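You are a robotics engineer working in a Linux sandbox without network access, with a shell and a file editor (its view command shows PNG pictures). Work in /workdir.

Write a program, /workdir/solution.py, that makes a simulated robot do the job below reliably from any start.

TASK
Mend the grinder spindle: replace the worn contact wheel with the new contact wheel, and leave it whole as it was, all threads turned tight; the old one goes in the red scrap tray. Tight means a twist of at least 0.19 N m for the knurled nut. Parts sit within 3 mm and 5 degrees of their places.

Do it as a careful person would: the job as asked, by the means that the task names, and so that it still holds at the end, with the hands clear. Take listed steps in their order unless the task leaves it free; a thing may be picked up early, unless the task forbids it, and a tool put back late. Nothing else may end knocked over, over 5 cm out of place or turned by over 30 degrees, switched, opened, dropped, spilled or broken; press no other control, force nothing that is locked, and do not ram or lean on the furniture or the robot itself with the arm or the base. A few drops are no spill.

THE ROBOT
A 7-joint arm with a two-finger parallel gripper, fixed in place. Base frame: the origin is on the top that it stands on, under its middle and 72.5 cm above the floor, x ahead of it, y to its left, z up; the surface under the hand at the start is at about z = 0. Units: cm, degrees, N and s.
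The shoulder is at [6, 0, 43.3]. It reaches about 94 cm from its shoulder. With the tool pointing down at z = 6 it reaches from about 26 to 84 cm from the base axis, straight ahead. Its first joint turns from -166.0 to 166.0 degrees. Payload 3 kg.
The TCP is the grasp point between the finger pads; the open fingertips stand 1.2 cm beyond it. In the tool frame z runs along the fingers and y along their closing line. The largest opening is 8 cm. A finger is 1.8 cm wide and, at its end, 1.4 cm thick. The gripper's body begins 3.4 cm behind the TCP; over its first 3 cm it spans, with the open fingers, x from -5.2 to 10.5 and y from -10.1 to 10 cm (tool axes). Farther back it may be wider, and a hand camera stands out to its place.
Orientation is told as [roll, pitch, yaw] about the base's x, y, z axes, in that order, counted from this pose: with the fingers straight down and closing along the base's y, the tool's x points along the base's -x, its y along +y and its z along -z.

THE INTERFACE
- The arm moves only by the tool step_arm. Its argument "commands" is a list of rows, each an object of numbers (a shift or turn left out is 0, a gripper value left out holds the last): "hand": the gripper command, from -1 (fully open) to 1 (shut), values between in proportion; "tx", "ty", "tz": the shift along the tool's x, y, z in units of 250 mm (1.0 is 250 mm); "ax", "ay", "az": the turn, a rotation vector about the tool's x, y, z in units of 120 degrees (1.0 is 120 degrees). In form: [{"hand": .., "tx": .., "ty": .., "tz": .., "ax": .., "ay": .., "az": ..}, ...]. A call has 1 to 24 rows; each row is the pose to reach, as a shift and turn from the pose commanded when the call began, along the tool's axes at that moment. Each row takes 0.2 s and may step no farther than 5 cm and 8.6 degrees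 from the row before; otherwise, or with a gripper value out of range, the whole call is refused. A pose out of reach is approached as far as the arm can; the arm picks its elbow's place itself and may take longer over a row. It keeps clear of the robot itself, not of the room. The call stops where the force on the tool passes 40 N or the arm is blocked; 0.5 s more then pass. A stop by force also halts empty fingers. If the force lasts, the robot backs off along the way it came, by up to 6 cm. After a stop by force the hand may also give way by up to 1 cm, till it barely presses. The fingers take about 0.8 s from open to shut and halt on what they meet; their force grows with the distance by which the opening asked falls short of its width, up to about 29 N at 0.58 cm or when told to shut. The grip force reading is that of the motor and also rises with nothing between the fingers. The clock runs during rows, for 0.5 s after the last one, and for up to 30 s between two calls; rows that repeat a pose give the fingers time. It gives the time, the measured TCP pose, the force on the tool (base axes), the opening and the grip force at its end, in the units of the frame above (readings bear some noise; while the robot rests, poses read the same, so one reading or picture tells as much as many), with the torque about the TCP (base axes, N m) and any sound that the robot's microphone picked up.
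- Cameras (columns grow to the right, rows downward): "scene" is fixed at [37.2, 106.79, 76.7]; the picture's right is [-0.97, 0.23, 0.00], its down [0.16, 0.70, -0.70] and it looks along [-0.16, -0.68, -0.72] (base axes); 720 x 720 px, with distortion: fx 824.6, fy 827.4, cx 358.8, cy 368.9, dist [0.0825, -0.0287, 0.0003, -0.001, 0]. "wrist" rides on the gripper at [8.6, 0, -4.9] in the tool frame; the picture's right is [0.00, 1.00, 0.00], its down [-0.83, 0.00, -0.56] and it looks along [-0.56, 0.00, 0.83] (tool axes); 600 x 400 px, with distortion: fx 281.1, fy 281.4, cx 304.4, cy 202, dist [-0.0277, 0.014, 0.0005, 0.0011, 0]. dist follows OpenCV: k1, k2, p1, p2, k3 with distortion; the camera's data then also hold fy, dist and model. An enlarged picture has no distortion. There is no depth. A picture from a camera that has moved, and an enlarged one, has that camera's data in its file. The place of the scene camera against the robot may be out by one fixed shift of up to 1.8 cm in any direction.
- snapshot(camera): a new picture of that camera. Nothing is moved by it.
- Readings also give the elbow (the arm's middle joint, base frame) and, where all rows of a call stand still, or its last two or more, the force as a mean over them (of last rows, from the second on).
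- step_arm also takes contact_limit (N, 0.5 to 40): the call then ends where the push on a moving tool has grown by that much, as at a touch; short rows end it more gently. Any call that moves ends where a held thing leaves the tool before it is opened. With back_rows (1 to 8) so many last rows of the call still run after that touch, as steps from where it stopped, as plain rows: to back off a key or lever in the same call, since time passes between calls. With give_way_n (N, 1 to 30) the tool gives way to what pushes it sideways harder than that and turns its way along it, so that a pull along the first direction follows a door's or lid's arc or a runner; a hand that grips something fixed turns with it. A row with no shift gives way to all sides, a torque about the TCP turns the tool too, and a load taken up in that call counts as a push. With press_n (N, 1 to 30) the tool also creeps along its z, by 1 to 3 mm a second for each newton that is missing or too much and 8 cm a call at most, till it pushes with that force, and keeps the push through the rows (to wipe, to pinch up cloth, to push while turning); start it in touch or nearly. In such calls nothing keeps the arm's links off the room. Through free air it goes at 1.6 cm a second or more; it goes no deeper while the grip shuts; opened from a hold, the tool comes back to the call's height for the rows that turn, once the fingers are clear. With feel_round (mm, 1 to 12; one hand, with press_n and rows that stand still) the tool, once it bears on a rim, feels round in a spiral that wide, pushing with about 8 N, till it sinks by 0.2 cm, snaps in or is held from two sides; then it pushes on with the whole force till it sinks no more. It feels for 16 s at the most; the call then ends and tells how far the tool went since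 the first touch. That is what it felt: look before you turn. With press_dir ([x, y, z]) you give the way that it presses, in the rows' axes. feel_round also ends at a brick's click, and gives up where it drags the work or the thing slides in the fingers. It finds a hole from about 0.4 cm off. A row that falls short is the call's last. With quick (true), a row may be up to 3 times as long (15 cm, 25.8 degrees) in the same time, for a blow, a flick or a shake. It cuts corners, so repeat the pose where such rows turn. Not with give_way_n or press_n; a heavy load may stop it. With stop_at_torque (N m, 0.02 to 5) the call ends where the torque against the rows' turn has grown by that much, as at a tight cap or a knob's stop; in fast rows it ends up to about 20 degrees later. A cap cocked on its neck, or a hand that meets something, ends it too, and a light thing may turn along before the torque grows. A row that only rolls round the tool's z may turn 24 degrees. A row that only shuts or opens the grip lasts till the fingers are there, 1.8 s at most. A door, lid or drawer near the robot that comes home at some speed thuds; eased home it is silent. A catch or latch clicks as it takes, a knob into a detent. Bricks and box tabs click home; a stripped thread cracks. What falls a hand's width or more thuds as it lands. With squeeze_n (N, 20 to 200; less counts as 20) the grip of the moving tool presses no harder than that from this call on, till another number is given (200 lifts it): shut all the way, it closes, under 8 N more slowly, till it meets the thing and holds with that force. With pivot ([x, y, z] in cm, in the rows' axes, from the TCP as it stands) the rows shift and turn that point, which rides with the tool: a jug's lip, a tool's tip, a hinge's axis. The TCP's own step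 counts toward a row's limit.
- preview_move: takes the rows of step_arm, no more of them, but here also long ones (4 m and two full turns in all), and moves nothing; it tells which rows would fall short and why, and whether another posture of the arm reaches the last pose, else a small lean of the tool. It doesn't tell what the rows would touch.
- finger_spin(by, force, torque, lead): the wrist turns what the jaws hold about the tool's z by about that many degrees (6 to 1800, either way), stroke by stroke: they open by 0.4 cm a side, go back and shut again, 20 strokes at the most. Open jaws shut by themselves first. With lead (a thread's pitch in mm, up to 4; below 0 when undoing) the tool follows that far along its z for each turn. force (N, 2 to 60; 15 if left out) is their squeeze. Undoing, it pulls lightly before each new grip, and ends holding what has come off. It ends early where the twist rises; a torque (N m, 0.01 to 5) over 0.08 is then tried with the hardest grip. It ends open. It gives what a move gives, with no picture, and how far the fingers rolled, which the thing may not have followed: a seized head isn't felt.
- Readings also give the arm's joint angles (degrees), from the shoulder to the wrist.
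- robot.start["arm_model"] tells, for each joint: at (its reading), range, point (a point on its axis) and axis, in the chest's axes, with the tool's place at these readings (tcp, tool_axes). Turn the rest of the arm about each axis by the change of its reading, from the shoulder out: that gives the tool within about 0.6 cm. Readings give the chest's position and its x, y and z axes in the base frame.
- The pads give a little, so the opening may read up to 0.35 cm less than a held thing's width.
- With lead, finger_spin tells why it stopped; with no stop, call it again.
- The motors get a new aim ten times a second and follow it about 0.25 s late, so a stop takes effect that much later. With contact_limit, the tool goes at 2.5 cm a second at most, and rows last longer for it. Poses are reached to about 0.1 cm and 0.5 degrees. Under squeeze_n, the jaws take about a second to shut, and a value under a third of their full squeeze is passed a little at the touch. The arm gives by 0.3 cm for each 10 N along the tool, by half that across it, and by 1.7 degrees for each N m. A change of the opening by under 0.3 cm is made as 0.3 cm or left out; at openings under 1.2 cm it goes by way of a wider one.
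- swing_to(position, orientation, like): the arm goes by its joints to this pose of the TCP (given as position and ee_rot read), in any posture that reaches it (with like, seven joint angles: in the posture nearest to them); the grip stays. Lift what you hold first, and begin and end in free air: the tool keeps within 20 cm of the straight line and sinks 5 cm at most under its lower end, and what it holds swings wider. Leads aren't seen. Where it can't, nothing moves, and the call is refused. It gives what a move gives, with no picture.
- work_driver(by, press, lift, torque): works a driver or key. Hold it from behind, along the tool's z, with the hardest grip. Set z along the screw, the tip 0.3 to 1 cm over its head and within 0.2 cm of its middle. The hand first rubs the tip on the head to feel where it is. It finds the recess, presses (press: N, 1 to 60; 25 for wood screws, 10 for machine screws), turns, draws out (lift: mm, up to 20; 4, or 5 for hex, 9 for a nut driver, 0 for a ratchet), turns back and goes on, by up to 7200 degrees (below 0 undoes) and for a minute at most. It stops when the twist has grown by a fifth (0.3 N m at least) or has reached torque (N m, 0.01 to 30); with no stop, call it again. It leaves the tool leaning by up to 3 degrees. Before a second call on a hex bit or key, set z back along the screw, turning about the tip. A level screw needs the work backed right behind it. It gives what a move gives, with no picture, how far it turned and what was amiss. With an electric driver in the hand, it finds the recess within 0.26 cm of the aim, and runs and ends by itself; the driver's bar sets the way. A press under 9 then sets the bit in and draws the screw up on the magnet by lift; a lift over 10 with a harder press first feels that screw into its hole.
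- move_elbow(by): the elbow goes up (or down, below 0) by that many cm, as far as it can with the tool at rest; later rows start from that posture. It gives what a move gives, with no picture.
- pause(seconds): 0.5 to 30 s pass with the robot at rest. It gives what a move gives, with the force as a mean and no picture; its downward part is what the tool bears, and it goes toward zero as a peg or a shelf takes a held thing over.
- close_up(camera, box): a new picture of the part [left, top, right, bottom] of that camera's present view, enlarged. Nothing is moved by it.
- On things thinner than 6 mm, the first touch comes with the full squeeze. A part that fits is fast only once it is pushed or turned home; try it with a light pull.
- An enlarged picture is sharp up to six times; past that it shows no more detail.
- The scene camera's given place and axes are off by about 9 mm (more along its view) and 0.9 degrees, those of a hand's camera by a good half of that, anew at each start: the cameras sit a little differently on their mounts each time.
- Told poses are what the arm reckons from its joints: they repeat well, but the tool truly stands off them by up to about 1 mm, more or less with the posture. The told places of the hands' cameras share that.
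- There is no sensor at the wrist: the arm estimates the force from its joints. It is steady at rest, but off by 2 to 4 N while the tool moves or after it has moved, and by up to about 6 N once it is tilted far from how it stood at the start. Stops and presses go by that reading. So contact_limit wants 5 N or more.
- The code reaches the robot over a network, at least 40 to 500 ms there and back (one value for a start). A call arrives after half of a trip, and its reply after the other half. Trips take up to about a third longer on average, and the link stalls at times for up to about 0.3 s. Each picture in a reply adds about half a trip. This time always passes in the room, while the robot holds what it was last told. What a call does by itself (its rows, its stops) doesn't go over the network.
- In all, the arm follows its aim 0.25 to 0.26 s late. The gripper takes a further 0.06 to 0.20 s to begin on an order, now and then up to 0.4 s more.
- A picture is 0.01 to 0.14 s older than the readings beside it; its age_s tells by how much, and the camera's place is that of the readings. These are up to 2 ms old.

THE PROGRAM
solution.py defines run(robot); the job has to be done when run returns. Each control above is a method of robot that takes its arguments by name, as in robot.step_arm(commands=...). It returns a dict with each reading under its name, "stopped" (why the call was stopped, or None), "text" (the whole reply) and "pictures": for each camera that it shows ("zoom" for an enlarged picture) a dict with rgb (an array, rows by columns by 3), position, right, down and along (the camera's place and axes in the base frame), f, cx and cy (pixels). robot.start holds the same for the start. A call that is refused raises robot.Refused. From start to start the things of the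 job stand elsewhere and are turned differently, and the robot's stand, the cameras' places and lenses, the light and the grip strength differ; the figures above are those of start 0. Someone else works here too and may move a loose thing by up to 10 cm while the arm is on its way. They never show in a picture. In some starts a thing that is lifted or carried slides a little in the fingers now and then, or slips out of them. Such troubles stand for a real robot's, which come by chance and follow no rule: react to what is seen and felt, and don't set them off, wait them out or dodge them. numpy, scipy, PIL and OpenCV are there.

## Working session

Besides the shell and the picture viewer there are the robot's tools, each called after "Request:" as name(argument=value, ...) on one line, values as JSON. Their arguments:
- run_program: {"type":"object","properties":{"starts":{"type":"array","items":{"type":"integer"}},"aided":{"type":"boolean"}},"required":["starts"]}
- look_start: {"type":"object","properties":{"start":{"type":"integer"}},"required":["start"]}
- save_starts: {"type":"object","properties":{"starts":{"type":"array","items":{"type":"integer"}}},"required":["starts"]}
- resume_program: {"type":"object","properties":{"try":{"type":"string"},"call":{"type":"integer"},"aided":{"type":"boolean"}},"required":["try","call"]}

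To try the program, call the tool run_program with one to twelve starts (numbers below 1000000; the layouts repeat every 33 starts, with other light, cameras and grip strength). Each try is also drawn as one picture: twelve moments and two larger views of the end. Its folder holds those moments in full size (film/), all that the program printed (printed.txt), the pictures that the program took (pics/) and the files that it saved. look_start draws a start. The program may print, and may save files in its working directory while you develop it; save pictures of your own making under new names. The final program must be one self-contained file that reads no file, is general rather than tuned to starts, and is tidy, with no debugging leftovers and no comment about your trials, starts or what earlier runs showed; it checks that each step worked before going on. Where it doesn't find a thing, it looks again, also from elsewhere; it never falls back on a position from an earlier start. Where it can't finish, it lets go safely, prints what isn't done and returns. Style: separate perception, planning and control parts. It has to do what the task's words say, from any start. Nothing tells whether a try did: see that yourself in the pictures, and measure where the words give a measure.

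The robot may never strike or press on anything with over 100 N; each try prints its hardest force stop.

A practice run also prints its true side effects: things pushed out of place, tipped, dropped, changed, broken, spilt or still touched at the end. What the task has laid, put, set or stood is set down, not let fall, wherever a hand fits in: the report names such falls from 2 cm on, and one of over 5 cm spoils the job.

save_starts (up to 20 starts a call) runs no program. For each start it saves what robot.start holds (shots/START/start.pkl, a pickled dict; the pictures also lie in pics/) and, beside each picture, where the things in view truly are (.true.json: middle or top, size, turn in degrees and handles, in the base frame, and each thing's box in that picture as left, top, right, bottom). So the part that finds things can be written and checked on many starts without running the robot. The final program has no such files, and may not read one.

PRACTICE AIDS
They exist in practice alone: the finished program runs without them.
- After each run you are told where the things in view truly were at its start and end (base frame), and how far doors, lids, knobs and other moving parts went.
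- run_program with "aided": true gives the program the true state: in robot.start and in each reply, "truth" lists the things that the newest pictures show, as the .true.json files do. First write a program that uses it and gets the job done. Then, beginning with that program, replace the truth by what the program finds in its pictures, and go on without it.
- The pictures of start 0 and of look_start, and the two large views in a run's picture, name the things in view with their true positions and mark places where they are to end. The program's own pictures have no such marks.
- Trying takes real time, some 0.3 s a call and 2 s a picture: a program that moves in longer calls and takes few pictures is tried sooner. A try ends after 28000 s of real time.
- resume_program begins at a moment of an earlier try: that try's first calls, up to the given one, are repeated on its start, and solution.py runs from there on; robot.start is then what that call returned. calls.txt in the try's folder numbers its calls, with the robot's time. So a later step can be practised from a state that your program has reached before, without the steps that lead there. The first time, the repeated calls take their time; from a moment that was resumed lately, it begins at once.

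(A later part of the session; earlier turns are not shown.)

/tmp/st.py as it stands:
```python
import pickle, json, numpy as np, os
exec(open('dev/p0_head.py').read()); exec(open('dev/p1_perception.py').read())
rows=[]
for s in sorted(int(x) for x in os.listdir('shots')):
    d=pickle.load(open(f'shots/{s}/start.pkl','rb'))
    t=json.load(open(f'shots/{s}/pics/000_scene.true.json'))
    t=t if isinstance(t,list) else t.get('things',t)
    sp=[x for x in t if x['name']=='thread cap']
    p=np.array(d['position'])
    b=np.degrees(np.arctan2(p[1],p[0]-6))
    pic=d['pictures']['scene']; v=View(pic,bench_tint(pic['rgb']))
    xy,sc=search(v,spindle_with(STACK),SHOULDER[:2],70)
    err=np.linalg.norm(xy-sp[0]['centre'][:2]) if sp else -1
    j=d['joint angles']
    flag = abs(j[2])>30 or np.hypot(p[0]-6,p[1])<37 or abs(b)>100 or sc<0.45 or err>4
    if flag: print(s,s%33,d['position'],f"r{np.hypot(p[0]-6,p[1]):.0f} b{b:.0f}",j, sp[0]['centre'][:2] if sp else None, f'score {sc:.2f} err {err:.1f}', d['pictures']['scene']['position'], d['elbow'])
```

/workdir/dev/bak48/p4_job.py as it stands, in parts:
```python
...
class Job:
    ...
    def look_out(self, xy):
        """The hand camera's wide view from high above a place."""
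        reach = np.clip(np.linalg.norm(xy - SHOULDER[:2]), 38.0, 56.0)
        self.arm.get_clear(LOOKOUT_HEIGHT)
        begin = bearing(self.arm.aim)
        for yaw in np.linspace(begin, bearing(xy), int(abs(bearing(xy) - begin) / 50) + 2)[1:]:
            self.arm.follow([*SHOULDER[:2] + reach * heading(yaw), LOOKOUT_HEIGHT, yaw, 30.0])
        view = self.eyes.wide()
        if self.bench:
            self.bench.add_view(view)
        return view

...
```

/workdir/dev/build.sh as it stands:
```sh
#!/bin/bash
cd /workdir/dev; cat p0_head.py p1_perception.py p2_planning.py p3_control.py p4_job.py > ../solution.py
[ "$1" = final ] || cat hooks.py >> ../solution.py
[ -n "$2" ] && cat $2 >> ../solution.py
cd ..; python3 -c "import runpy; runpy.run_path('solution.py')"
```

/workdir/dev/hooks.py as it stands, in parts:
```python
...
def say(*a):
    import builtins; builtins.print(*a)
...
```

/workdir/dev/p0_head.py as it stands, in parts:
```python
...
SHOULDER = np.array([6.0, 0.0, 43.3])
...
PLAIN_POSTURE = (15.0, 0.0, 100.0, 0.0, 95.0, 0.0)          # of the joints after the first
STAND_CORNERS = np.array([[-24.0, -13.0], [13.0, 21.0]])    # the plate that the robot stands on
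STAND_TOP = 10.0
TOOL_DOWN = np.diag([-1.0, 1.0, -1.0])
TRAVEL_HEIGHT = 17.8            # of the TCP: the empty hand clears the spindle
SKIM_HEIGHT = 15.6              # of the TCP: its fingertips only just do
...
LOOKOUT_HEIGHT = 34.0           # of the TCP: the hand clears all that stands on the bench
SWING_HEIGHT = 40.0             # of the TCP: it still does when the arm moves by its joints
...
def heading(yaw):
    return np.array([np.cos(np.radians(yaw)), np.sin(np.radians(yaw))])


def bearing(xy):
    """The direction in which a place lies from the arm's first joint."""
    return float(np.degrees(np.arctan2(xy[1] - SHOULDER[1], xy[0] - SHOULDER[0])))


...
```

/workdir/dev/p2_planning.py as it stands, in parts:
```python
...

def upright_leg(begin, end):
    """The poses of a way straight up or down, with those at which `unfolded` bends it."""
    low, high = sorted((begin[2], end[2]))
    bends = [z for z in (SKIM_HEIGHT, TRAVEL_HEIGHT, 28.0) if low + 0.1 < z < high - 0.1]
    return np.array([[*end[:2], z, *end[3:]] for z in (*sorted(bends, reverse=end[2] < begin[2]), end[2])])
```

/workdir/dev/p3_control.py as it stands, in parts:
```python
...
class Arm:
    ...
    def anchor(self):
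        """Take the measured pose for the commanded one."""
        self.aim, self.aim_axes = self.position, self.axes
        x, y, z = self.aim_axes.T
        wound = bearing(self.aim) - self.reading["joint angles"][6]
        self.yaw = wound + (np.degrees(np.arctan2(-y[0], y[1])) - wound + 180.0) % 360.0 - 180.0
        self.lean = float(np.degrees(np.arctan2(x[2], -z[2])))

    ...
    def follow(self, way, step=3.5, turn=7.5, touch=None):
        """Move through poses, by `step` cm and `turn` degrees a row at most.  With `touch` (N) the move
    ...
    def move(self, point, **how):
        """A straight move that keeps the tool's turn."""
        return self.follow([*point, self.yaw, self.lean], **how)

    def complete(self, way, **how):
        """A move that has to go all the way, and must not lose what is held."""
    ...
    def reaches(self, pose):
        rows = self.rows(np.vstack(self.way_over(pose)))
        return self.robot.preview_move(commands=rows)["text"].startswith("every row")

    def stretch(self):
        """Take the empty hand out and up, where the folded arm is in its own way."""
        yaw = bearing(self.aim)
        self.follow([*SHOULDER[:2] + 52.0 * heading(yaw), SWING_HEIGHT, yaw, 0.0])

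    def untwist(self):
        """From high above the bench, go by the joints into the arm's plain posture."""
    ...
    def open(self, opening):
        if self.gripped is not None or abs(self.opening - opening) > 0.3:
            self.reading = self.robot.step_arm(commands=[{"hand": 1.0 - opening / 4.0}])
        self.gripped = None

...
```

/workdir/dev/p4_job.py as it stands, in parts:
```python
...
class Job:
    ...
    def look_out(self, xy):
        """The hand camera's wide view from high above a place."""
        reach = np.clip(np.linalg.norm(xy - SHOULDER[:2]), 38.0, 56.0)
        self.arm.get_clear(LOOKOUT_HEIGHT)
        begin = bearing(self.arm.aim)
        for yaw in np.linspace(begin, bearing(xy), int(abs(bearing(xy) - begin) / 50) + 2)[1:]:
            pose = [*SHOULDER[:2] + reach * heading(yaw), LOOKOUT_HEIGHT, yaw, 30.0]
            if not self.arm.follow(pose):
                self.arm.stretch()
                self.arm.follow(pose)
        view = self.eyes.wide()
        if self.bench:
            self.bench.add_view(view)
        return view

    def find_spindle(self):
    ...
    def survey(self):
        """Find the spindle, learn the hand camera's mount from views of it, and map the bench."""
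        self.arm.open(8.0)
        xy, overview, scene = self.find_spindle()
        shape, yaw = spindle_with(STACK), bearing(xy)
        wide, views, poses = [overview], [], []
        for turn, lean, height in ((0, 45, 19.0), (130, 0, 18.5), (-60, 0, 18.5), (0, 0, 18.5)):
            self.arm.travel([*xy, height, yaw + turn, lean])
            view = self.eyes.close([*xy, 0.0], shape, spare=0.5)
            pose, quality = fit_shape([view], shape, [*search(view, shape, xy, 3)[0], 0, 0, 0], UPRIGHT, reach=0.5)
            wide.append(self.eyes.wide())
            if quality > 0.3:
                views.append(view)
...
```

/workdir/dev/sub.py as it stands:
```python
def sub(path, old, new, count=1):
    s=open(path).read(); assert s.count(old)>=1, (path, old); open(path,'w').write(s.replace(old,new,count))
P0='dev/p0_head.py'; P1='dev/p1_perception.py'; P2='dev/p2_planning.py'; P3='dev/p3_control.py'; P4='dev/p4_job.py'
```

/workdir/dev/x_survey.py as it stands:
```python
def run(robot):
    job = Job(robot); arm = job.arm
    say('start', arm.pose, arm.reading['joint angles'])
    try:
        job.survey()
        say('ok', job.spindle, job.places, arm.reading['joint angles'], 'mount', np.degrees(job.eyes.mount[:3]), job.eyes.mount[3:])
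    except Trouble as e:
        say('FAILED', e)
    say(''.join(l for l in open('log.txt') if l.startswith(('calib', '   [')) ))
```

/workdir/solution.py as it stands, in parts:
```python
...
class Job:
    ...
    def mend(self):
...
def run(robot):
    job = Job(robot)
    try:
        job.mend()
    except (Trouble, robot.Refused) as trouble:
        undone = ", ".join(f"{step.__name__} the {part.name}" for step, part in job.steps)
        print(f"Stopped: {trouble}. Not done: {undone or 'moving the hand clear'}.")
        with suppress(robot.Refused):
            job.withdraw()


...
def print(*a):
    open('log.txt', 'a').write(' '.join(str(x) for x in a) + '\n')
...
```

View /tmp/a.png

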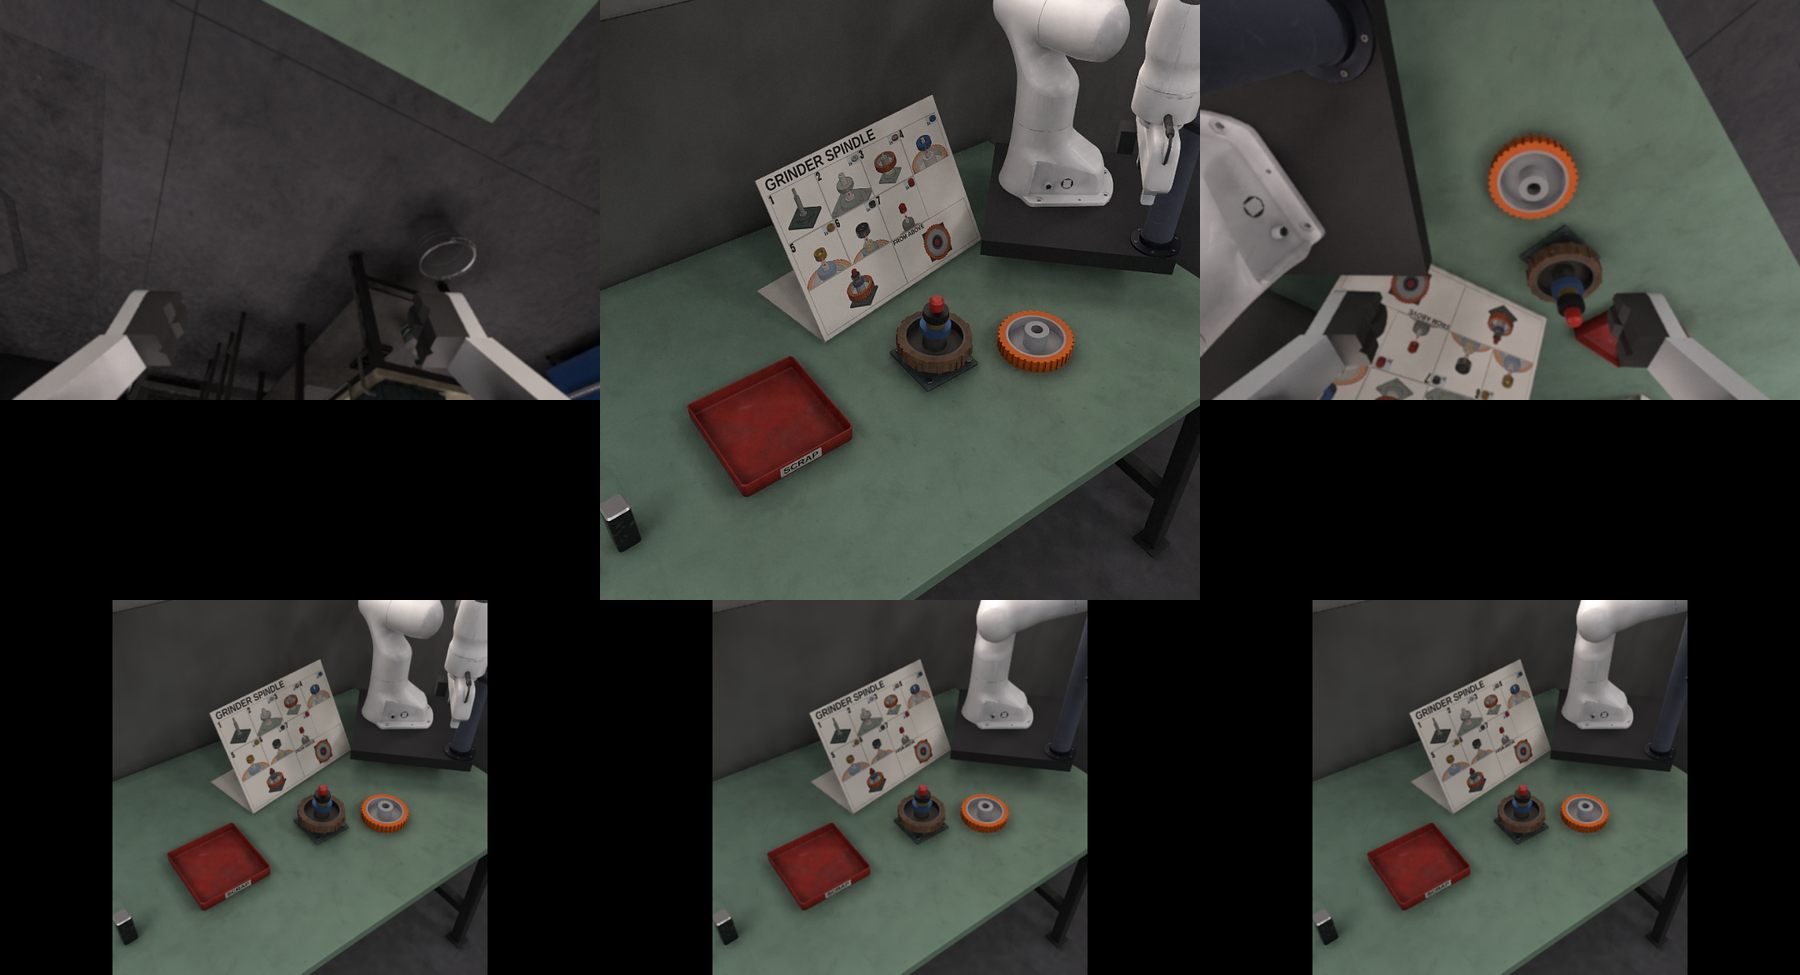

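```bash
cd /workdir; cat > dev/x_start.py <<'E'
def run(robot):
    job = Job(robot); arm = job.arm
    def st(name): say(name, arm.pose, arm.reading['joint angles'], arm.reading['elbow'], arm.reading['stopped'], [l for l in arm.reading['text'].split('\n') if l.startswith('out of')])
    st('start')
    def swing(name, p, yaw, lean, like):
        try:
            arm.reading = robot.swing_to(position=[float(v) for v in p], orientation=[0.0, lean, float(yaw)], **({'like': [float(v) for v in like]} if like else {})); arm.anchor()
            st(name + ' OK'); return True
        except robot.Refused as e:
            say(name, 'refused', e)
    POST = np.array([-17.0, 16.0])
    arm.move([*arm.aim[:2], 62]); st('up')
    for a in (100, 140, 180, 220, 260, 300):
        ok = arm.follow([*POST + 19 * heading(a), 62, a - 20, 0]); st(f'a{a}')
        if swing('b72', [*SHOULDER[:2] + 48 * heading(72), 45], 72, 30, [72, *PLAIN_POSTURE]): return
        if not ok: return
E
dev/build.sh dev x_start.py
```

```text
(no output)
```

Request:
run_program(starts=[34])

```text
start 34: the program ran to its end; ended at 18 s after 9 calls; force stops 0; side effects: none; picture: runs/062_start34/film.png
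truly, at the start (base frame, cm): new contact wheel middle [3.4, 36.9, 2.0], turned -129.0 degrees; clamp flange middle [20.3, 43.3, 8.0], turned -135.0 degrees; spacer sleeve middle [20.3, 43.3, 9.3], turned -135.0 degrees; knurled nut middle [20.3, 43.3, 10.9], turned -135.0 degrees; thread cap middle [20.3, 43.3, 13.1], turned -135.0 degrees; worn contact wheel middle [20.3, 43.3, 5.4], turned -135.0 degrees; red scrap tray top [43.7, 62.4, 0.4], turned -135.0 degrees
truly, at the end (base frame, cm): new contact wheel middle [3.4, 36.9, 2.0], turned -129.0 degrees; clamp flange middle [20.3, 43.3, 8.0], turned -135.0 degrees; spacer sleeve middle [20.3, 43.3, 9.3], turned -135.0 degrees; knurled nut middle [20.3, 43.3, 10.9], turned -135.0 degrees; thread cap middle [20.3, 43.3, 13.1], turned -135.0 degrees; worn contact wheel middle [20.3, 43.3, 5.4], turned -135.0 degrees; red scrap tray top [43.7, 62.4, 0.4], turned -135.0 degrees
start [-8.91 32.38 33.09  0.    0.  ] [53.2, -51.1, 63.6, 156.6, 51.0, 63.9, 76.5] [-13.3, -13.39, 66.0] None []
up [-8.91 32.38 62.    0.    0.  ] [44.4, -55.4, 39.1, 121.6, 32.4, 104.2, 78.1] [-13.61, -11.9, 66.48] None []
a100 [-20.3   34.71  62.    80.     0.  ] [59.7, -37.7, 46.8, 111.9, 26.5, 95.3, 22.3] [-6.69, -9.79, 71.81] None []
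b72 refused it found no way there; nothing moved
a140 [-31.55  28.21  62.   120.     0.  ] [70.8, -32.5, 53.3, 106.5, 25.3, 93.9, 1.3] [-4.5, -9.91, 72.59] None []
b72 refused it found no way there; nothing moved
a180 [-36.  16.  62. 160.   0.] [88.8, -36.3, 49.6, 109.7, 26.8, 95.1, -25.0] [-0.61, -14.31, 71.89] None []
b72 refused it found no way there; nothing moved
a220 [-31.55   3.79  62.   200.     0.  ] [111.2, -47.3, 38.9, 120.0, 27.9, 98.8, -55.4] [7.99, -19.5, 69.51] None []
b72 OK [-19.15   6.09  73.82 128.28 -12.43] [103.8, -63.9, 13.7, 122.5, 40.6, 109.3, 2.6] [9.99, -24.61, 64.4] the arm was blocked (forearm on something outside); the commanded pose is now the measured one []
```

```bash
cd /workdir; cat > dev/x_start.py <<'E'
def run(robot):
    job = Job(robot); arm = job.arm
    def st(name): say(name, arm.pose, arm.reading['joint angles'], arm.reading['elbow'], arm.reading['stopped'], [l for l in arm.reading['text'].split('\n') if l.startswith('out of')])
    st('start')
    POST = np.array([-17.0, 16.0]); Z = 82
    arm.move([*arm.aim[:2], Z]); st('up')
    for a in range(90, 391, 30):
        ok = arm.follow([*POST + 19 * heading(a), Z, 120, 0]); st(f'a{a}')
        if not ok: return
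    arm.follow([*SHOULDER[:2] + 45 * heading(90), Z - 15, 90, 0]); st('out')
    xy, view, scene = job.find_spindle(); st('found')
E
dev/build.sh dev x_start.py
```

```text
(no output)
```

Request:
run_program(starts=[34])

```text
start 34: the program ran to its end; ended at 4 s after 2 calls; force stops 0; side effects: none; picture: runs/063_start34/film.png
truly, at the start (base frame, cm): new contact wheel middle [3.4, 36.9, 2.0], turned -129.0 degrees; clamp flange middle [20.3, 43.3, 8.0], turned -135.0 degrees; spacer sleeve middle [20.3, 43.3, 9.3], turned -135.0 degrees; knurled nut middle [20.3, 43.3, 10.9], turned -135.0 degrees; thread cap middle [20.3, 43.3, 13.1], turned -135.0 degrees; worn contact wheel middle [20.3, 43.3, 5.4], turned -135.0 degrees; red scrap tray top [43.7, 62.4, 0.4], turned -135.0 degrees
truly, at the end (base frame, cm): new contact wheel middle [3.4, 36.9, 2.0], turned -129.0 degrees; clamp flange middle [20.3, 43.3, 8.0], turned -135.0 degrees; spacer sleeve middle [20.3, 43.3, 9.3], turned -135.0 degrees; knurled nut middle [20.3, 43.3, 10.9], turned -135.0 degrees; thread cap middle [20.3, 43.3, 13.1], turned -135.0 degrees; worn contact wheel middle [20.3, 43.3, 5.4], turned -135.0 degrees; red scrap tray top [43.7, 62.4, 0.4], turned -135.0 degrees
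start [-8.91 32.38 33.09  0.    0.  ] [53.2, -51.1, 63.6, 156.6, 51.0, 63.9, 76.5] [-13.3, -13.39, 66.0] None []
up [-8.85 32.34 62.63  0.    0.  ] [44.2, -55.0, 38.9, 120.5, 32.2, 104.9, 78.2] [-13.51, -11.8, 66.68] None ["out of reach, approached as far as the arm can: row 10 (row 10: the arm would meet the robot's body; short by 3.2 cm and 0.0 degrees)"]
a90 [-8.84 32.42 62.63  0.1   0.  ] [44.1, -54.8, 39.0, 120.4, 32.2, 104.9, 78.2] [-13.49, -11.68, 66.7] None ["out of reach, approached as far as the arm can: row 1 (row 1: the arm would meet the robot's body; short by 0.6 cm and 3.0 degrees)"]
```

```bash
cd /workdir; cat > dev/x_start.py <<'E'
def run(robot):
    job = Job(robot); arm = job.arm
    def st(name): say(name, arm.pose, arm.reading['joint angles'], arm.reading['elbow'], arm.reading['stopped'], [l for l in arm.reading['text'].split('\n') if l.startswith('out of')])
    st('start')
    POST = np.array([-17.0, 16.0])
    for a, Z in ((70, 50), (100, 55), (140, 60), (180, 62), (200, 80), (230, 80), (260, 80), (290, 80), (320, 80), (350, 75), (380, 65)):
        ok = arm.follow([*POST + 21 * heading(a), Z, min(a, 120), 0]); st(f'a{a}')
        if not ok: return
    arm.follow([*SHOULDER[:2] + 45 * heading(90), 50, 90, 0]); st('out')
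    xy, view, scene = job.find_spindle(); st('found')
E
dev/build.sh dev x_start.py
```

```text
(no output)
```

Request:
run_program(starts=[34])

```text
start 34: the program ran to its end; ended at 21 s after 10 calls; force stops 0; side effects: none; picture: runs/064_start34/film.png
truly, at the start (base frame, cm): new contact wheel middle [3.4, 36.9, 2.0], turned -129.0 degrees; clamp flange middle [20.3, 43.3, 8.0], turned -135.0 degrees; spacer sleeve middle [20.3, 43.3, 9.3], turned -135.0 degrees; knurled nut middle [20.3, 43.3, 10.9], turned -135.0 degrees; thread cap middle [20.3, 43.3, 13.1], turned -135.0 degrees; worn contact wheel middle [20.3, 43.3, 5.4], turned -135.0 degrees; red scrap tray top [43.7, 62.4, 0.4], turned -135.0 degrees
truly, at the end (base frame, cm): new contact wheel middle [3.4, 36.9, 2.0], turned -129.0 degrees; clamp flange middle [20.3, 43.3, 8.0], turned -135.0 degrees; spacer sleeve middle [20.3, 43.3, 9.3], turned -135.0 degrees; knurled nut middle [20.3, 43.3, 10.9], turned -135.0 degrees; thread cap middle [20.3, 43.3, 13.1], turned -135.0 degrees; worn contact wheel middle [20.3, 43.3, 5.4], turned -135.0 degrees; red scrap tray top [43.7, 62.4, 0.4], turned -135.0 degrees
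start [-8.91 32.38 33.09  0.    0.  ] [53.2, -51.1, 63.6, 156.6, 51.0, 63.9, 76.5] [-13.3, -13.39, 66.0] None []
a70 [-9.82 35.73 50.   70.    0.  ] [48.8, -51.9, 48.6, 135.7, 36.4, 85.2, 10.2] [-12.78, -12.09, 67.08] None []
a100 [-20.65  36.68  55.   100.     0.  ] [52.2, -41.8, 54.6, 119.5, 33.2, 88.3, -2.5] [-10.0, -9.68, 70.1] None []
a140 [-33.09  29.5   60.   120.     0.  ] [57.8, -39.1, 60.8, 105.3, 33.5, 95.5, -4.4] [-9.0, -10.4, 70.4] None []
a180 [-38.  16.  62. 120.   0.] [71.0, -47.5, 56.4, 104.9, 39.1, 102.9, 6.7] [-7.11, -16.91, 67.99] None []
a200 [-36.73   8.82  80.   120.     0.  ] [64.8, -33.7, 57.4, 66.3, 36.0, 127.3, 21.2] [-6.21, -9.6, 72.11] None []
a230 [-30.5   -0.09  80.   120.     0.  ] [81.3, -45.5, 40.0, 78.3, 38.6, 132.5, 20.2] [-2.0, -17.08, 69.88] None []
a260 [-20.65  -4.68  80.   120.     0.  ] [91.5, -55.8, 26.4, 88.5, 34.2, 138.9, 14.3] [2.92, -22.08, 67.2] None []
a290 [ -9.82  -3.73  80.   120.     0.  ] [98.6, -60.9, 15.1, 95.7, 22.0, 142.2, 3.9] [7.5, -23.8, 65.6] None []
a320 [ -0.91   2.5   80.   120.     0.  ] [104.0, -59.7, 5.6, 100.2, 7.7, 139.1, -7.3] [10.81, -22.69, 66.32] None []
a350 [  1.7    8.02  77.12 119.9    0.4 ] [106.3, -59.7, 1.7, 108.4, 2.3, 131.8, -11.2] [12.2, -22.31, 66.38] stopped in row 5: the arm was blocked; the commanded pose is now the measured one []
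```

```bash
cd /workdir; sed -i 's/for a, Z in .*/for a, Z in ((70, 50), (100, 55), (140, 60), (180, 62), (200, 80), (230, 83), (260, 87), (290, 89), (320, 89), (350, 89), (380, 86)):/' dev/x_start.py; sed -i 's/    arm.follow(\[\*SHOULDER\[:2\] + 45 \* heading(90), 50, 90, 0\]); st(.out.)/    arm.follow([*SHOULDER[:2] + 38 * heading(85), 80, 90, 0]); st("o"); arm.follow([*SHOULDER[:2] + 45 * heading(85), 50, 90, 0]); st("out")/' dev/x_start.py; dev/build.sh dev x_start.py; tail -8 dev/x_start.py
```

```text
    def st(name): say(name, arm.pose, arm.reading['joint angles'], arm.reading['elbow'], arm.reading['stopped'], [l for l in arm.reading['text'].split('\n') if l.startswith('out of')])
    st('start')
    POST = np.array([-17.0, 16.0])
    for a, Z in ((70, 50), (100, 55), (140, 60), (180, 62), (200, 80), (230, 83), (260, 87), (290, 89), (320, 89), (350, 89), (380, 86)):
        ok = arm.follow([*POST + 21 * heading(a), Z, min(a, 120), 0]); st(f'a{a}')
        if not ok: return
    arm.follow([*SHOULDER[:2] + 38 * heading(85), 80, 90, 0]); st("o"); arm.follow([*SHOULDER[:2] + 45 * heading(85), 50, 90, 0]); st("out")
    xy, view, scene = job.find_spindle(); st('found')
```

Request:
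run_program(starts=[34])

```text
start 34: the program ran to its end; ended at 32 s after 16 calls; force stops 0; side effects: none; picture: runs/065_start34/film.png
truly, at the start (base frame, cm): new contact wheel middle [3.4, 36.9, 2.0], turned -129.0 degrees; clamp flange middle [20.3, 43.3, 8.0], turned -135.0 degrees; spacer sleeve middle [20.3, 43.3, 9.3], turned -135.0 degrees; knurled nut middle [20.3, 43.3, 10.9], turned -135.0 degrees; thread cap middle [20.3, 43.3, 13.1], turned -135.0 degrees; worn contact wheel middle [20.3, 43.3, 5.4], turned -135.0 degrees; red scrap tray top [43.7, 62.4, 0.4], turned -135.0 degrees
truly, at the end (base frame, cm): new contact wheel middle [3.4, 36.9, 2.0], turned -129.0 degrees; clamp flange middle [20.3, 43.3, 8.0], turned -135.0 degrees; spacer sleeve middle [20.3, 43.3, 9.3], turned -135.0 degrees; knurled nut middle [20.3, 43.3, 10.9], turned -135.0 degrees; thread cap middle [20.3, 43.3, 13.1], turned -135.0 degrees; worn contact wheel middle [20.3, 43.3, 5.4], turned -135.0 degrees; red scrap tray top [43.7, 62.4, 0.4], turned -135.0 degrees; leaflet middle [35.2, 20.0, 13.3], turned -126.0 degrees; red scrap tray middle [43.7, 62.4, 1.5], turned -135.0 degrees
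start [-8.91 32.38 33.09  0.    0.  ] [53.2, -51.1, 63.6, 156.6, 51.0, 63.9, 76.5] [-13.3, -13.39, 66.0] None []
a70 [-9.82 35.73 50.   70.    0.  ] [48.7, -51.7, 48.7, 135.5, 36.3, 85.5, 10.6] [-12.78, -11.99, 67.18] None []
a100 [-20.65  36.68  55.   100.     0.  ] [52.3, -41.7, 54.6, 119.5, 33.1, 88.3, -2.8] [-10.0, -9.68, 70.1] None []
a140 [-33.09  29.5   60.   120.     0.  ] [58.2, -39.4, 60.3, 105.8, 33.7, 95.0, -4.4] [-9.0, -10.6, 70.3] None []
a180 [-38.  16.  62. 120.   0.] [70.4, -48.3, 56.2, 105.0, 39.8, 103.3, 5.9] [-7.29, -17.1, 67.71] None []
a200 [-36.73   8.82  80.   120.     0.  ] [65.2, -33.6, 57.2, 66.5, 36.0, 127.3, 21.0] [-6.11, -9.6, 72.11] None []
a230 [-30.5   -0.09  83.   120.     0.  ] [78.5, -39.8, 42.4, 68.4, 38.9, 136.1, 23.6] [-2.6, -14.08, 71.48] None []
a260 [-20.65  -4.68  87.   120.     0.  ] [87.1, -41.6, 28.9, 64.7, 37.2, 147.6, 22.0] [1.22, -15.38, 71.7] None []
a290 [ -9.82  -3.73  89.   120.     0.  ] [94.7, -43.0, 15.8, 65.4, 25.9, 154.2, 9.8] [5.0, -15.9, 71.8] None []
a320 [ -0.91   2.5   89.   120.     0.  ] [102.2, -42.8, 5.8, 71.1, 8.8, 151.4, -6.0] [8.41, -15.29, 72.12] None []
a350 [  3.68  12.35  89.   120.     0.  ] [106.7, -36.0, -1.5, 71.7, -1.2, 144.4, -15.7] [9.61, -11.31, 73.7] None []
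a380 [  2.73  23.18  86.   120.     0.  ] [107.5, -29.6, -4.1, 77.4, -2.5, 132.2, -17.9] [9.11, -7.91, 74.8] None []
o [ 9.31 37.86 80.   90.    0.  ] [98.6, -16.9, -9.7, 79.5, -3.0, 117.3, -2.0] [7.6, -1.21, 75.9] None []
out [ 9.92 44.83 50.   90.    0.  ] [99.5, -19.8, -12.9, 128.9, -4.5, 70.6, -1.2] [8.32, -2.81, 75.79] None []
found [21.05 42.3  34.   70.42 30.  ] [89.0, 8.1, -19.2, 120.4, 2.1, 82.0, -2.1] [8.89, 12.1, 73.5] None []
```

```bash
cd /workdir; python3 - <<'E'
exec(open('dev/sub.py').read())
sub(P4, """            pose = [*SHOULDER[:2] + reach * heading(yaw), LOOKOUT_HEIGHT, yaw, 30.0]
            if not self.arm.follow(pose):
                self.arm.stretch()
                self.arm.follow(pose)
""", """            self.arm.follow([*SHOULDER[:2] + reach * heading(yaw), LOOKOUT_HEIGHT, yaw, 30.0])
""")
sub(P3, """    def stretch(self):
        \"\"\"Take the empty hand out and up, where the folded arm is in its own way.\"\"\"
        yaw = bearing(self.aim)
        self.follow([*SHOULDER[:2] + 52.0 * heading(yaw), SWING_HEIGHT, yaw, 0.0])

""", """    def unhook(self):
        \"\"\"Where the arm is caught behind the robot's post, bring it round to the front.\"\"\"
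        way = way_round_post()
        if np.linalg.norm(self.aim[:2] - POST) < 30.0 and not self.reaches(way[-1]):
            self.complete(way)

""")
sub(P0, """STAND_TOP = 10.0
""", """STAND_TOP = 10.0
POST = np.array([-17.0, 16.0])                              # the tall post on that plate
""")
sub(P2, """def upright_leg(begin, end):""", """def way_round_post():
    \"\"\"Poses round the back of the post, then between it and the shoulder: high up, which keeps the
    elbow tucked in.\"\"\"
    angles = np.arange(70, 381, 10)
    heights = np.interp(angles, (70, 180, 200, 290, 350, 380), (50, 62, 80, 89, 89, 86))
    loop = [[*POST + 21.0 * heading(angle), z, min(angle, 120), 0] for angle, z in zip(angles, heights)]
    return np.array(loop + [[*SHOULDER[:2] + reach * heading(80), z, 80, 0] for reach, z in ((38, 80), (45, 45))])


def upright_leg(begin, end):""")
sub(P4, """        self.arm.open(8.0)
        xy, overview, scene = self.find_spindle()""", """        self.arm.open(8.0)
        self.arm.unhook()
        xy, overview, scene = self.find_spindle()""")
E
dev/build.sh dev x_survey.py
```

```text
(no output)
```

Request:
run_program(starts=[34,90,99])

```text
start 34: the program ran to its end; ended at 48 s after 29 calls; force stops 0; side effects: none; picture: runs/066_start34/film.png
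truly, at the start (base frame, cm): new contact wheel middle [3.4, 36.9, 2.0], turned -129.0 degrees; clamp flange middle [20.3, 43.3, 8.0], turned -135.0 degrees; spacer sleeve middle [20.3, 43.3, 9.3], turned -135.0 degrees; knurled nut middle [20.3, 43.3, 10.9], turned -135.0 degrees; thread cap middle [20.3, 43.3, 13.1], turned -135.0 degrees; worn contact wheel middle [20.3, 43.3, 5.4], turned -135.0 degrees; red scrap tray top [43.7, 62.4, 0.4], turned -135.0 degrees
truly, at the end (base frame, cm): new contact wheel middle [3.4, 36.9, 2.0], turned -129.0 degrees; clamp flange middle [20.3, 43.3, 8.0], turned -135.0 degrees; spacer sleeve middle [20.3, 43.3, 9.3], turned -135.0 degrees; knurled nut middle [20.3, 43.3, 10.9], turned -135.0 degrees; thread cap middle [20.3, 43.3, 13.1], turned -135.0 degrees; worn contact wheel middle [20.3, 43.3, 5.4], turned -135.0 degrees; red scrap tray top [43.7, 62.4, 0.4], turned -135.0 degrees; leaflet middle [35.2, 20.0, 13.3], turned -126.0 degrees; red scrap tray middle [43.7, 62.4, 1.5], turned -135.0 degrees
start [-8.91 32.38 33.09  0.    0.  ] [53.2, -51.1, 63.6, 156.6, 51.0, 63.9, 76.5]
ok [20.4  43.26] {'new contact wheel': array([ 3.4 , 36.76]), 'tray': array([42.65, 61.26])} [90.6, 14.0, -17.5, 145.9, 11.7, 21.0, -8.3] mount [ 0.25  0.31 -0.45] [0.16 0.2  0.  ]
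calib rot [ 0.25  0.31 -0.45] shift [0.16 0.2  0.  ] foot [20.4  43.26 -0.05] agree 0.93 n 4

start 90: the program ran to its end; ended at 30 s after 20 calls; force stops 0; side effects: none; picture: runs/066_start90/film.png
truly, at the start (base frame, cm): new contact wheel middle [5.9, 33.9, 2.0], turned -129.0 degrees; clamp flange middle [20.3, 43.3, 8.0], turned -135.0 degrees; spacer sleeve middle [20.3, 43.3, 9.3], turned -135.0 degrees; knurled nut middle [20.3, 43.3, 10.9], turned -135.0 degrees; thread cap middle [20.3, 43.3, 13.1], turned -135.0 degrees; worn contact wheel middle [20.3, 43.3, 5.4], turned -135.0 degrees; red scrap tray top [43.7, 62.4, 0.4], turned -135.0 degrees
truly, at the end (base frame, cm): new contact wheel middle [5.9, 33.9, 2.0], turned -129.0 degrees; clamp flange middle [20.3, 43.3, 8.0], turned -135.0 degrees; spacer sleeve middle [20.3, 43.3, 9.3], turned -135.0 degrees; knurled nut middle [20.3, 43.3, 10.9], turned -135.0 degrees; thread cap middle [20.3, 43.3, 13.1], turned -135.0 degrees; worn contact wheel middle [20.3, 43.3, 5.4], turned -135.0 degrees; red scrap tray top [43.7, 62.4, 0.4], turned -135.0 degrees; leaflet middle [42.7, 25.6, 13.3], turned -133.0 degrees; red scrap tray middle [43.7, 62.4, 1.5], turned -135.0 degrees
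start [-2.7  40.98 34.41  0.    0.1 ] [52.5, -22.7, 49.9, 148.3, 23.0, 49.1, 84.6]
ok [20.35 43.28] {'new contact wheel': array([ 5.85, 33.78]), 'tray': array([42.85, 61.28])} [47.6, 14.7, 21.4, 145.1, -14.7, 21.8, 10.6] mount [-0.06  0.13  0.58] [ 0.07 -0.35 -0.27]
calib rot [-0.06  0.13  0.58] shift [ 0.07 -0.35 -0.27] foot [20.35 43.28 -0.03] agree 0.94 n 4

start 99: the program ran to its end; ended at 29 s after 23 calls; force stops 0; side effects: none; picture: runs/066_start99/film.png
truly, at the start (base frame, cm): new contact wheel middle [2.1, 33.2, 2.0], turned -125.0 degrees; clamp flange middle [20.3, 43.3, 8.0], turned -135.0 degrees; spacer sleeve middle [20.3, 43.3, 9.3], turned -135.0 degrees; knurled nut middle [20.3, 43.3, 10.9], turned -135.0 degrees; thread cap middle [20.3, 43.3, 13.1], turned -135.0 degrees; worn contact wheel middle [20.3, 43.3, 5.4], turned -135.0 degrees; red scrap tray top [43.7, 62.4, 0.4], turned -135.0 degrees
truly, at the end (base frame, cm): new contact wheel middle [2.1, 33.2, 2.0], turned -125.0 degrees; clamp flange middle [20.3, 43.3, 8.0], turned -135.0 degrees; spacer sleeve middle [20.3, 43.3, 9.3], turned -135.0 degrees; knurled nut middle [20.3, 43.3, 10.9], turned -135.0 degrees; thread cap middle [20.3, 43.3, 13.1], turned -135.0 degrees; worn contact wheel middle [20.3, 43.3, 5.4], turned -135.0 degrees; red scrap tray top [43.7, 62.4, 0.4], turned -135.0 degrees; leaflet middle [41.7, 29.8, 13.3], turned -138.0 degrees; red scrap tray middle [43.7, 62.4, 1.5], turned -135.0 degrees
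start [-11.54  41.64  39.02   0.1   -0.  ] [96.6, -14.1, 15.8, 140.0, 4.8, 53.7, 109.1]
ok [20.3  43.26] {'new contact wheel': array([ 1.8 , 33.26]), 'tray': array([42.55, 61.51])} [86.8, 13.6, -13.3, 146.0, 8.7, 21.1, -6.4] mount [-0.05  0.06 -0.01] [-0.34  0.05 -0.33]
calib rot [-0.05  0.06 -0.01] shift [-0.34  0.05 -0.33] foot [20.3  43.26 -0.1 ] agree 0.94 n 4
```

Request:
save_starts(starts=[231,232,244,255,264,265,277,288,297,298,310,321,330,331,343,354,363,364,376,387])

```text
shots/231: start.pkl, pics/000_scene.true.json, pics/000_wrist.true.json
shots/232: start.pkl, pics/000_scene.true.json, pics/000_wrist.true.json
shots/244: start.pkl, pics/000_scene.true.json, pics/000_wrist.true.json
shots/255: start.pkl, pics/000_scene.true.json, pics/000_wrist.true.json
shots/264: start.pkl, pics/000_scene.true.json, pics/000_wrist.true.json
shots/265: start.pkl, pics/000_scene.true.json, pics/000_wrist.true.json
shots/277: start.pkl, pics/000_scene.true.json, pics/000_wrist.true.json
shots/288: start.pkl, pics/000_scene.true.json, pics/000_wrist.true.json
shots/297: start.pkl, pics/000_scene.true.json, pics/000_wrist.true.json
shots/298: start.pkl, pics/000_scene.true.json, pics/000_wrist.true.json
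shots/310: start.pkl, pics/000_scene.true.json, pics/000_wrist.true.json
shots/321: start.pkl, pics/000_scene.true.json, pics/000_wrist.true.json
shots/330: start.pkl, pics/000_scene.true.json, pics/000_wrist.true.json
shots/331: start.pkl, pics/000_scene.true.json, pics/000_wrist.true.json
shots/343: start.pkl, pics/000_scene.true.json, pics/000_wrist.true.json
shots/354: start.pkl, pics/000_scene.true.json, pics/000_wrist.true.json
shots/363: start.pkl, pics/000_scene.true.json, pics/000_wrist.true.json
shots/364: start.pkl, pics/000_scene.true.json, pics/000_wrist.true.json
shots/376: start.pkl, pics/000_scene.true.json, pics/000_wrist.true.json
shots/387: start.pkl, pics/000_scene.true.json, pics/000_wrist.true.json
```

Request:
save_starts(starts=[396,397,409,420,429,430,442,453,462,463,475,486,495,496,508,519,528,529,541,552])

```text
shots/396: start.pkl, pics/000_scene.true.json, pics/000_wrist.true.json
shots/397: start.pkl, pics/000_scene.true.json, pics/000_wrist.true.json
shots/409: start.pkl, pics/000_scene.true.json, pics/000_wrist.true.json
shots/420: start.pkl, pics/000_scene.true.json, pics/000_wrist.true.json
shots/429: start.pkl, pics/000_scene.true.json, pics/000_wrist.true.json
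shots/430: start.pkl, pics/000_scene.true.json, pics/000_wrist.true.json
shots/442: start.pkl, pics/000_scene.true.json, pics/000_wrist.true.json
shots/453: start.pkl, pics/000_scene.true.json, pics/000_wrist.true.json
shots/462: start.pkl, pics/000_scene.true.json, pics/000_wrist.true.json
shots/463: start.pkl, pics/000_scene.true.json, pics/000_wrist.true.json
shots/475: start.pkl, pics/000_scene.true.json, pics/000_wrist.true.json
shots/486: start.pkl, pics/000_scene.true.json, pics/000_wrist.true.json
shots/495: start.pkl, pics/000_scene.true.json, pics/000_wrist.true.json
shots/496: start.pkl, pics/000_scene.true.json, pics/000_wrist.true.json
shots/508: start.pkl, pics/000_scene.true.json, pics/000_wrist.true.json
shots/519: start.pkl, pics/000_scene.true.json, pics/000_wrist.true.json
shots/528: start.pkl, pics/000_scene.true.json, pics/000_wrist.true.json
shots/529: start.pkl, pics/000_scene.true.json, pics/000_wrist.true.json
shots/541: start.pkl, pics/000_scene.true.json, pics/000_wrist.true.json
shots/552: start.pkl, pics/000_scene.true.json, pics/000_wrist.true.json
```

Request:
save_starts(starts=[561,562,574,585,594,595,607,618,627,628,640,651,660,661,673,684,693,694,706,717])

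```text
shots/561: start.pkl, pics/000_scene.true.json, pics/000_wrist.true.json
shots/562: start.pkl, pics/000_scene.true.json, pics/000_wrist.true.json
shots/574: start.pkl, pics/000_scene.true.json, pics/000_wrist.true.json
shots/585: start.pkl, pics/000_scene.true.json, pics/000_wrist.true.json
shots/594: start.pkl, pics/000_scene.true.json, pics/000_wrist.true.json
shots/595: start.pkl, pics/000_scene.true.json, pics/000_wrist.true.json
shots/607: start.pkl, pics/000_scene.true.json, pics/000_wrist.true.json
shots/618: start.pkl, pics/000_scene.true.json, pics/000_wrist.true.json
shots/627: start.pkl, pics/000_scene.true.json, pics/000_wrist.true.json
shots/628: start.pkl, pics/000_scene.true.json, pics/000_wrist.true.json
shots/640: start.pkl, pics/000_scene.true.json, pics/000_wrist.true.json
shots/651: start.pkl, pics/000_scene.true.json, pics/000_wrist.true.json
shots/660: start.pkl, pics/000_scene.true.json, pics/000_wrist.true.json
shots/661: start.pkl, pics/000_scene.true.json, pics/000_wrist.true.json
shots/673: start.pkl, pics/000_scene.true.json, pics/000_wrist.true.json
shots/684: start.pkl, pics/000_scene.true.json, pics/000_wrist.true.json
shots/693: start.pkl, pics/000_scene.true.json, pics/000_wrist.true.json
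shots/694: start.pkl, pics/000_scene.true.json, pics/000_wrist.true.json
shots/706: start.pkl, pics/000_scene.true.json, pics/000_wrist.true.json
shots/717: start.pkl, pics/000_scene.true.json, pics/000_wrist.true.json
```

```bash
cd /workdir; sed -i 's/for s in sorted(int(x) for x in os.listdir(.shots.)):/for s in sorted(int(x) for x in os.listdir("shots") if int(x)>230):/; s/flag = .*/flag = abs(j[2])>30 or abs(b)>100 or sc<0.5 or err>6/' /tmp/st.py; python3 /tmp/st.py | cut -c1-175
```

```text
265 1 [0.59, 40.48, 38.14] r41 b98 [59.8, -25.6, 37.1, 147.7, 18.8, 54.6, 82.8] [20.4, 43.3] score 0.64 err 1.0 [ 25.88 103.99  85.71] [-2.19, -4.2, 74.6]
321 24 [-6.56, 54.64, 32.97] r56 b103 [125.7, 9.9, -23.2, 122.7, 5.2, 48.2, 99.3] [20.3, 43.3] score 0.64 err 1.9 [ 34.82 109.86  80.24] [1.1, 12.4, 73.1]
343 13 [-2.94, 49.91, 36.88] r51 b100 [79.0, -2.9, 21.0, 131.5, 1.3, 51.0, 99.2] [20.3, 43.3] score 0.60 err 2.5 [ 44.15 116.5  117.02] [4.3, 6.57, 75.18]
364 1 [-4.99, 46.01, 33.51] r47 b103 [61.2, -6.6, 42.2, 139.8, 6.2, 45.3, 99.0] [20.3, 43.3] score 0.66 err 2.1 [ 28.46 119.21  68.76] [2.29, 4.78, 75.41]
376 13 [-8.94, 39.7, 39.45] r42 b111 [92.2, -19.8, 17.9, 144.4, 7.4, 54.7, 104.8] [20.3, 43.3] score 0.60 err 1.3 [ 48.88 115.24 116.78] [3.61, -3.37, 75.71]
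397 1 [-2.82, 38.46, 34.89] r39 b103 [63.1, -25.7, 40.6, 152.3, 21.7, 49.9, 86.3] [20.3, 43.3] score 0.65 err 2.6 [ 31.02 107.04  82.66] [-2.4, -4.81, 74.52]
430 1 [-8.24, 39.79, 33.37] r42 b110 [92.8, -13.8, 17.2, 149.1, 5.8, 44.3, 105.3] [20.3, 43.3] score 0.67 err 3.9 [ 33.18 116.45  71.93] [3.6, 0.01, 75.9]
495 0 [-9.33, 39.68, 34.88] r43 b111 [93.7, -15.0, 17.6, 147.7, 6.1, 46.8, 106.4] [20.3, 43.3] score 0.64 err 1.9 [ 38.24 146.81  91.81] [3.6, -0.8, 75.91]
496 1 [-14.38, 50.3, 36.65] r54 b112 [123.8, 3.4, -11.9, 124.5, 0.9, 52.1, 111.4] [20.3, 43.3] score 0.64 err 0.9 [ 33.22 123.13  66.79] [1.91, 9.2, 74.4]
528 0 [-4.51, 39.25, 39.15] r41 b105 [76.7, -24.5, 27.5, 147.3, 13.5, 55.5, 94.2] [20.3, 43.3] score 0.61 err 0.9 [ 31.49 126.86 114.16] [0.79, -5.41, 75.1]
529 1 [-9.14, 42.73, 37.71] r45 b110 [73.2, -15.0, 35.7, 140.6, 11.0, 52.2, 101.1] [20.3, 43.3] score 0.65 err 2.2 [ 13.27 111.26  77.86] [0.88, -0.28, 75.6]
561 0 [4.08, 48.4, 37.71] r48 b92 [60.7, -8.2, 31.1, 135.1, 5.3, 52.0, 88.2] [20.3, 43.3] score 0.66 err 2.3 [ 49.08 107.85  78.34] [3.52, 4.29, 75.6]
594 0 [-3.14, 38.61, 32.54] r40 b103 [66.9, -20.7, 37.9, 153.6, 18.1, 44.5, 89.9] [20.3, 43.3] score 0.64 err 2.1 [ 24.45 112.93  79.83] [-0.61, -2.7, 75.21]
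595 1 [-6.47, 37.05, 40.53] r39 b109 [92.4, -26.8, 15.6, 148.9, 8.3, 57.4, 101.9] [20.4, 43.3] score 0.65 err 1.2 [ 30.86 122.57  63.05] [4.09, -7.29, 75.09]
661 1 [-4.47, 54.18, 36.83] r55 b101 [108.4, 4.7, -7.5, 122.4, 0.7, 53.0, 100.4] [20.3, 43.3] score 0.64 err 1.9 [ 28.63 107.8   82.6 ] [3.61, 10.59, 74.1]
```

```bash
cd /workdir; python3 - <<'E'
exec(open('dev/sub.py').read())
sub(P4, """        job.mend()
    except""", """        job.mend()
        print("Done: the new wheel is on the spindle, the nut is tight, and the worn wheel is in the tray.")
    except""")
E
mkdir -p dev/bak67; cp dev/p*.py dev/bak67/; dev/build.sh final; awk 'length>120' solution.py; wc -l solution.py; python3 -m pyflakes solution.py 2>&1 | head
```

```text
1451 solution.py
python3.13: No module named pyflakes
```

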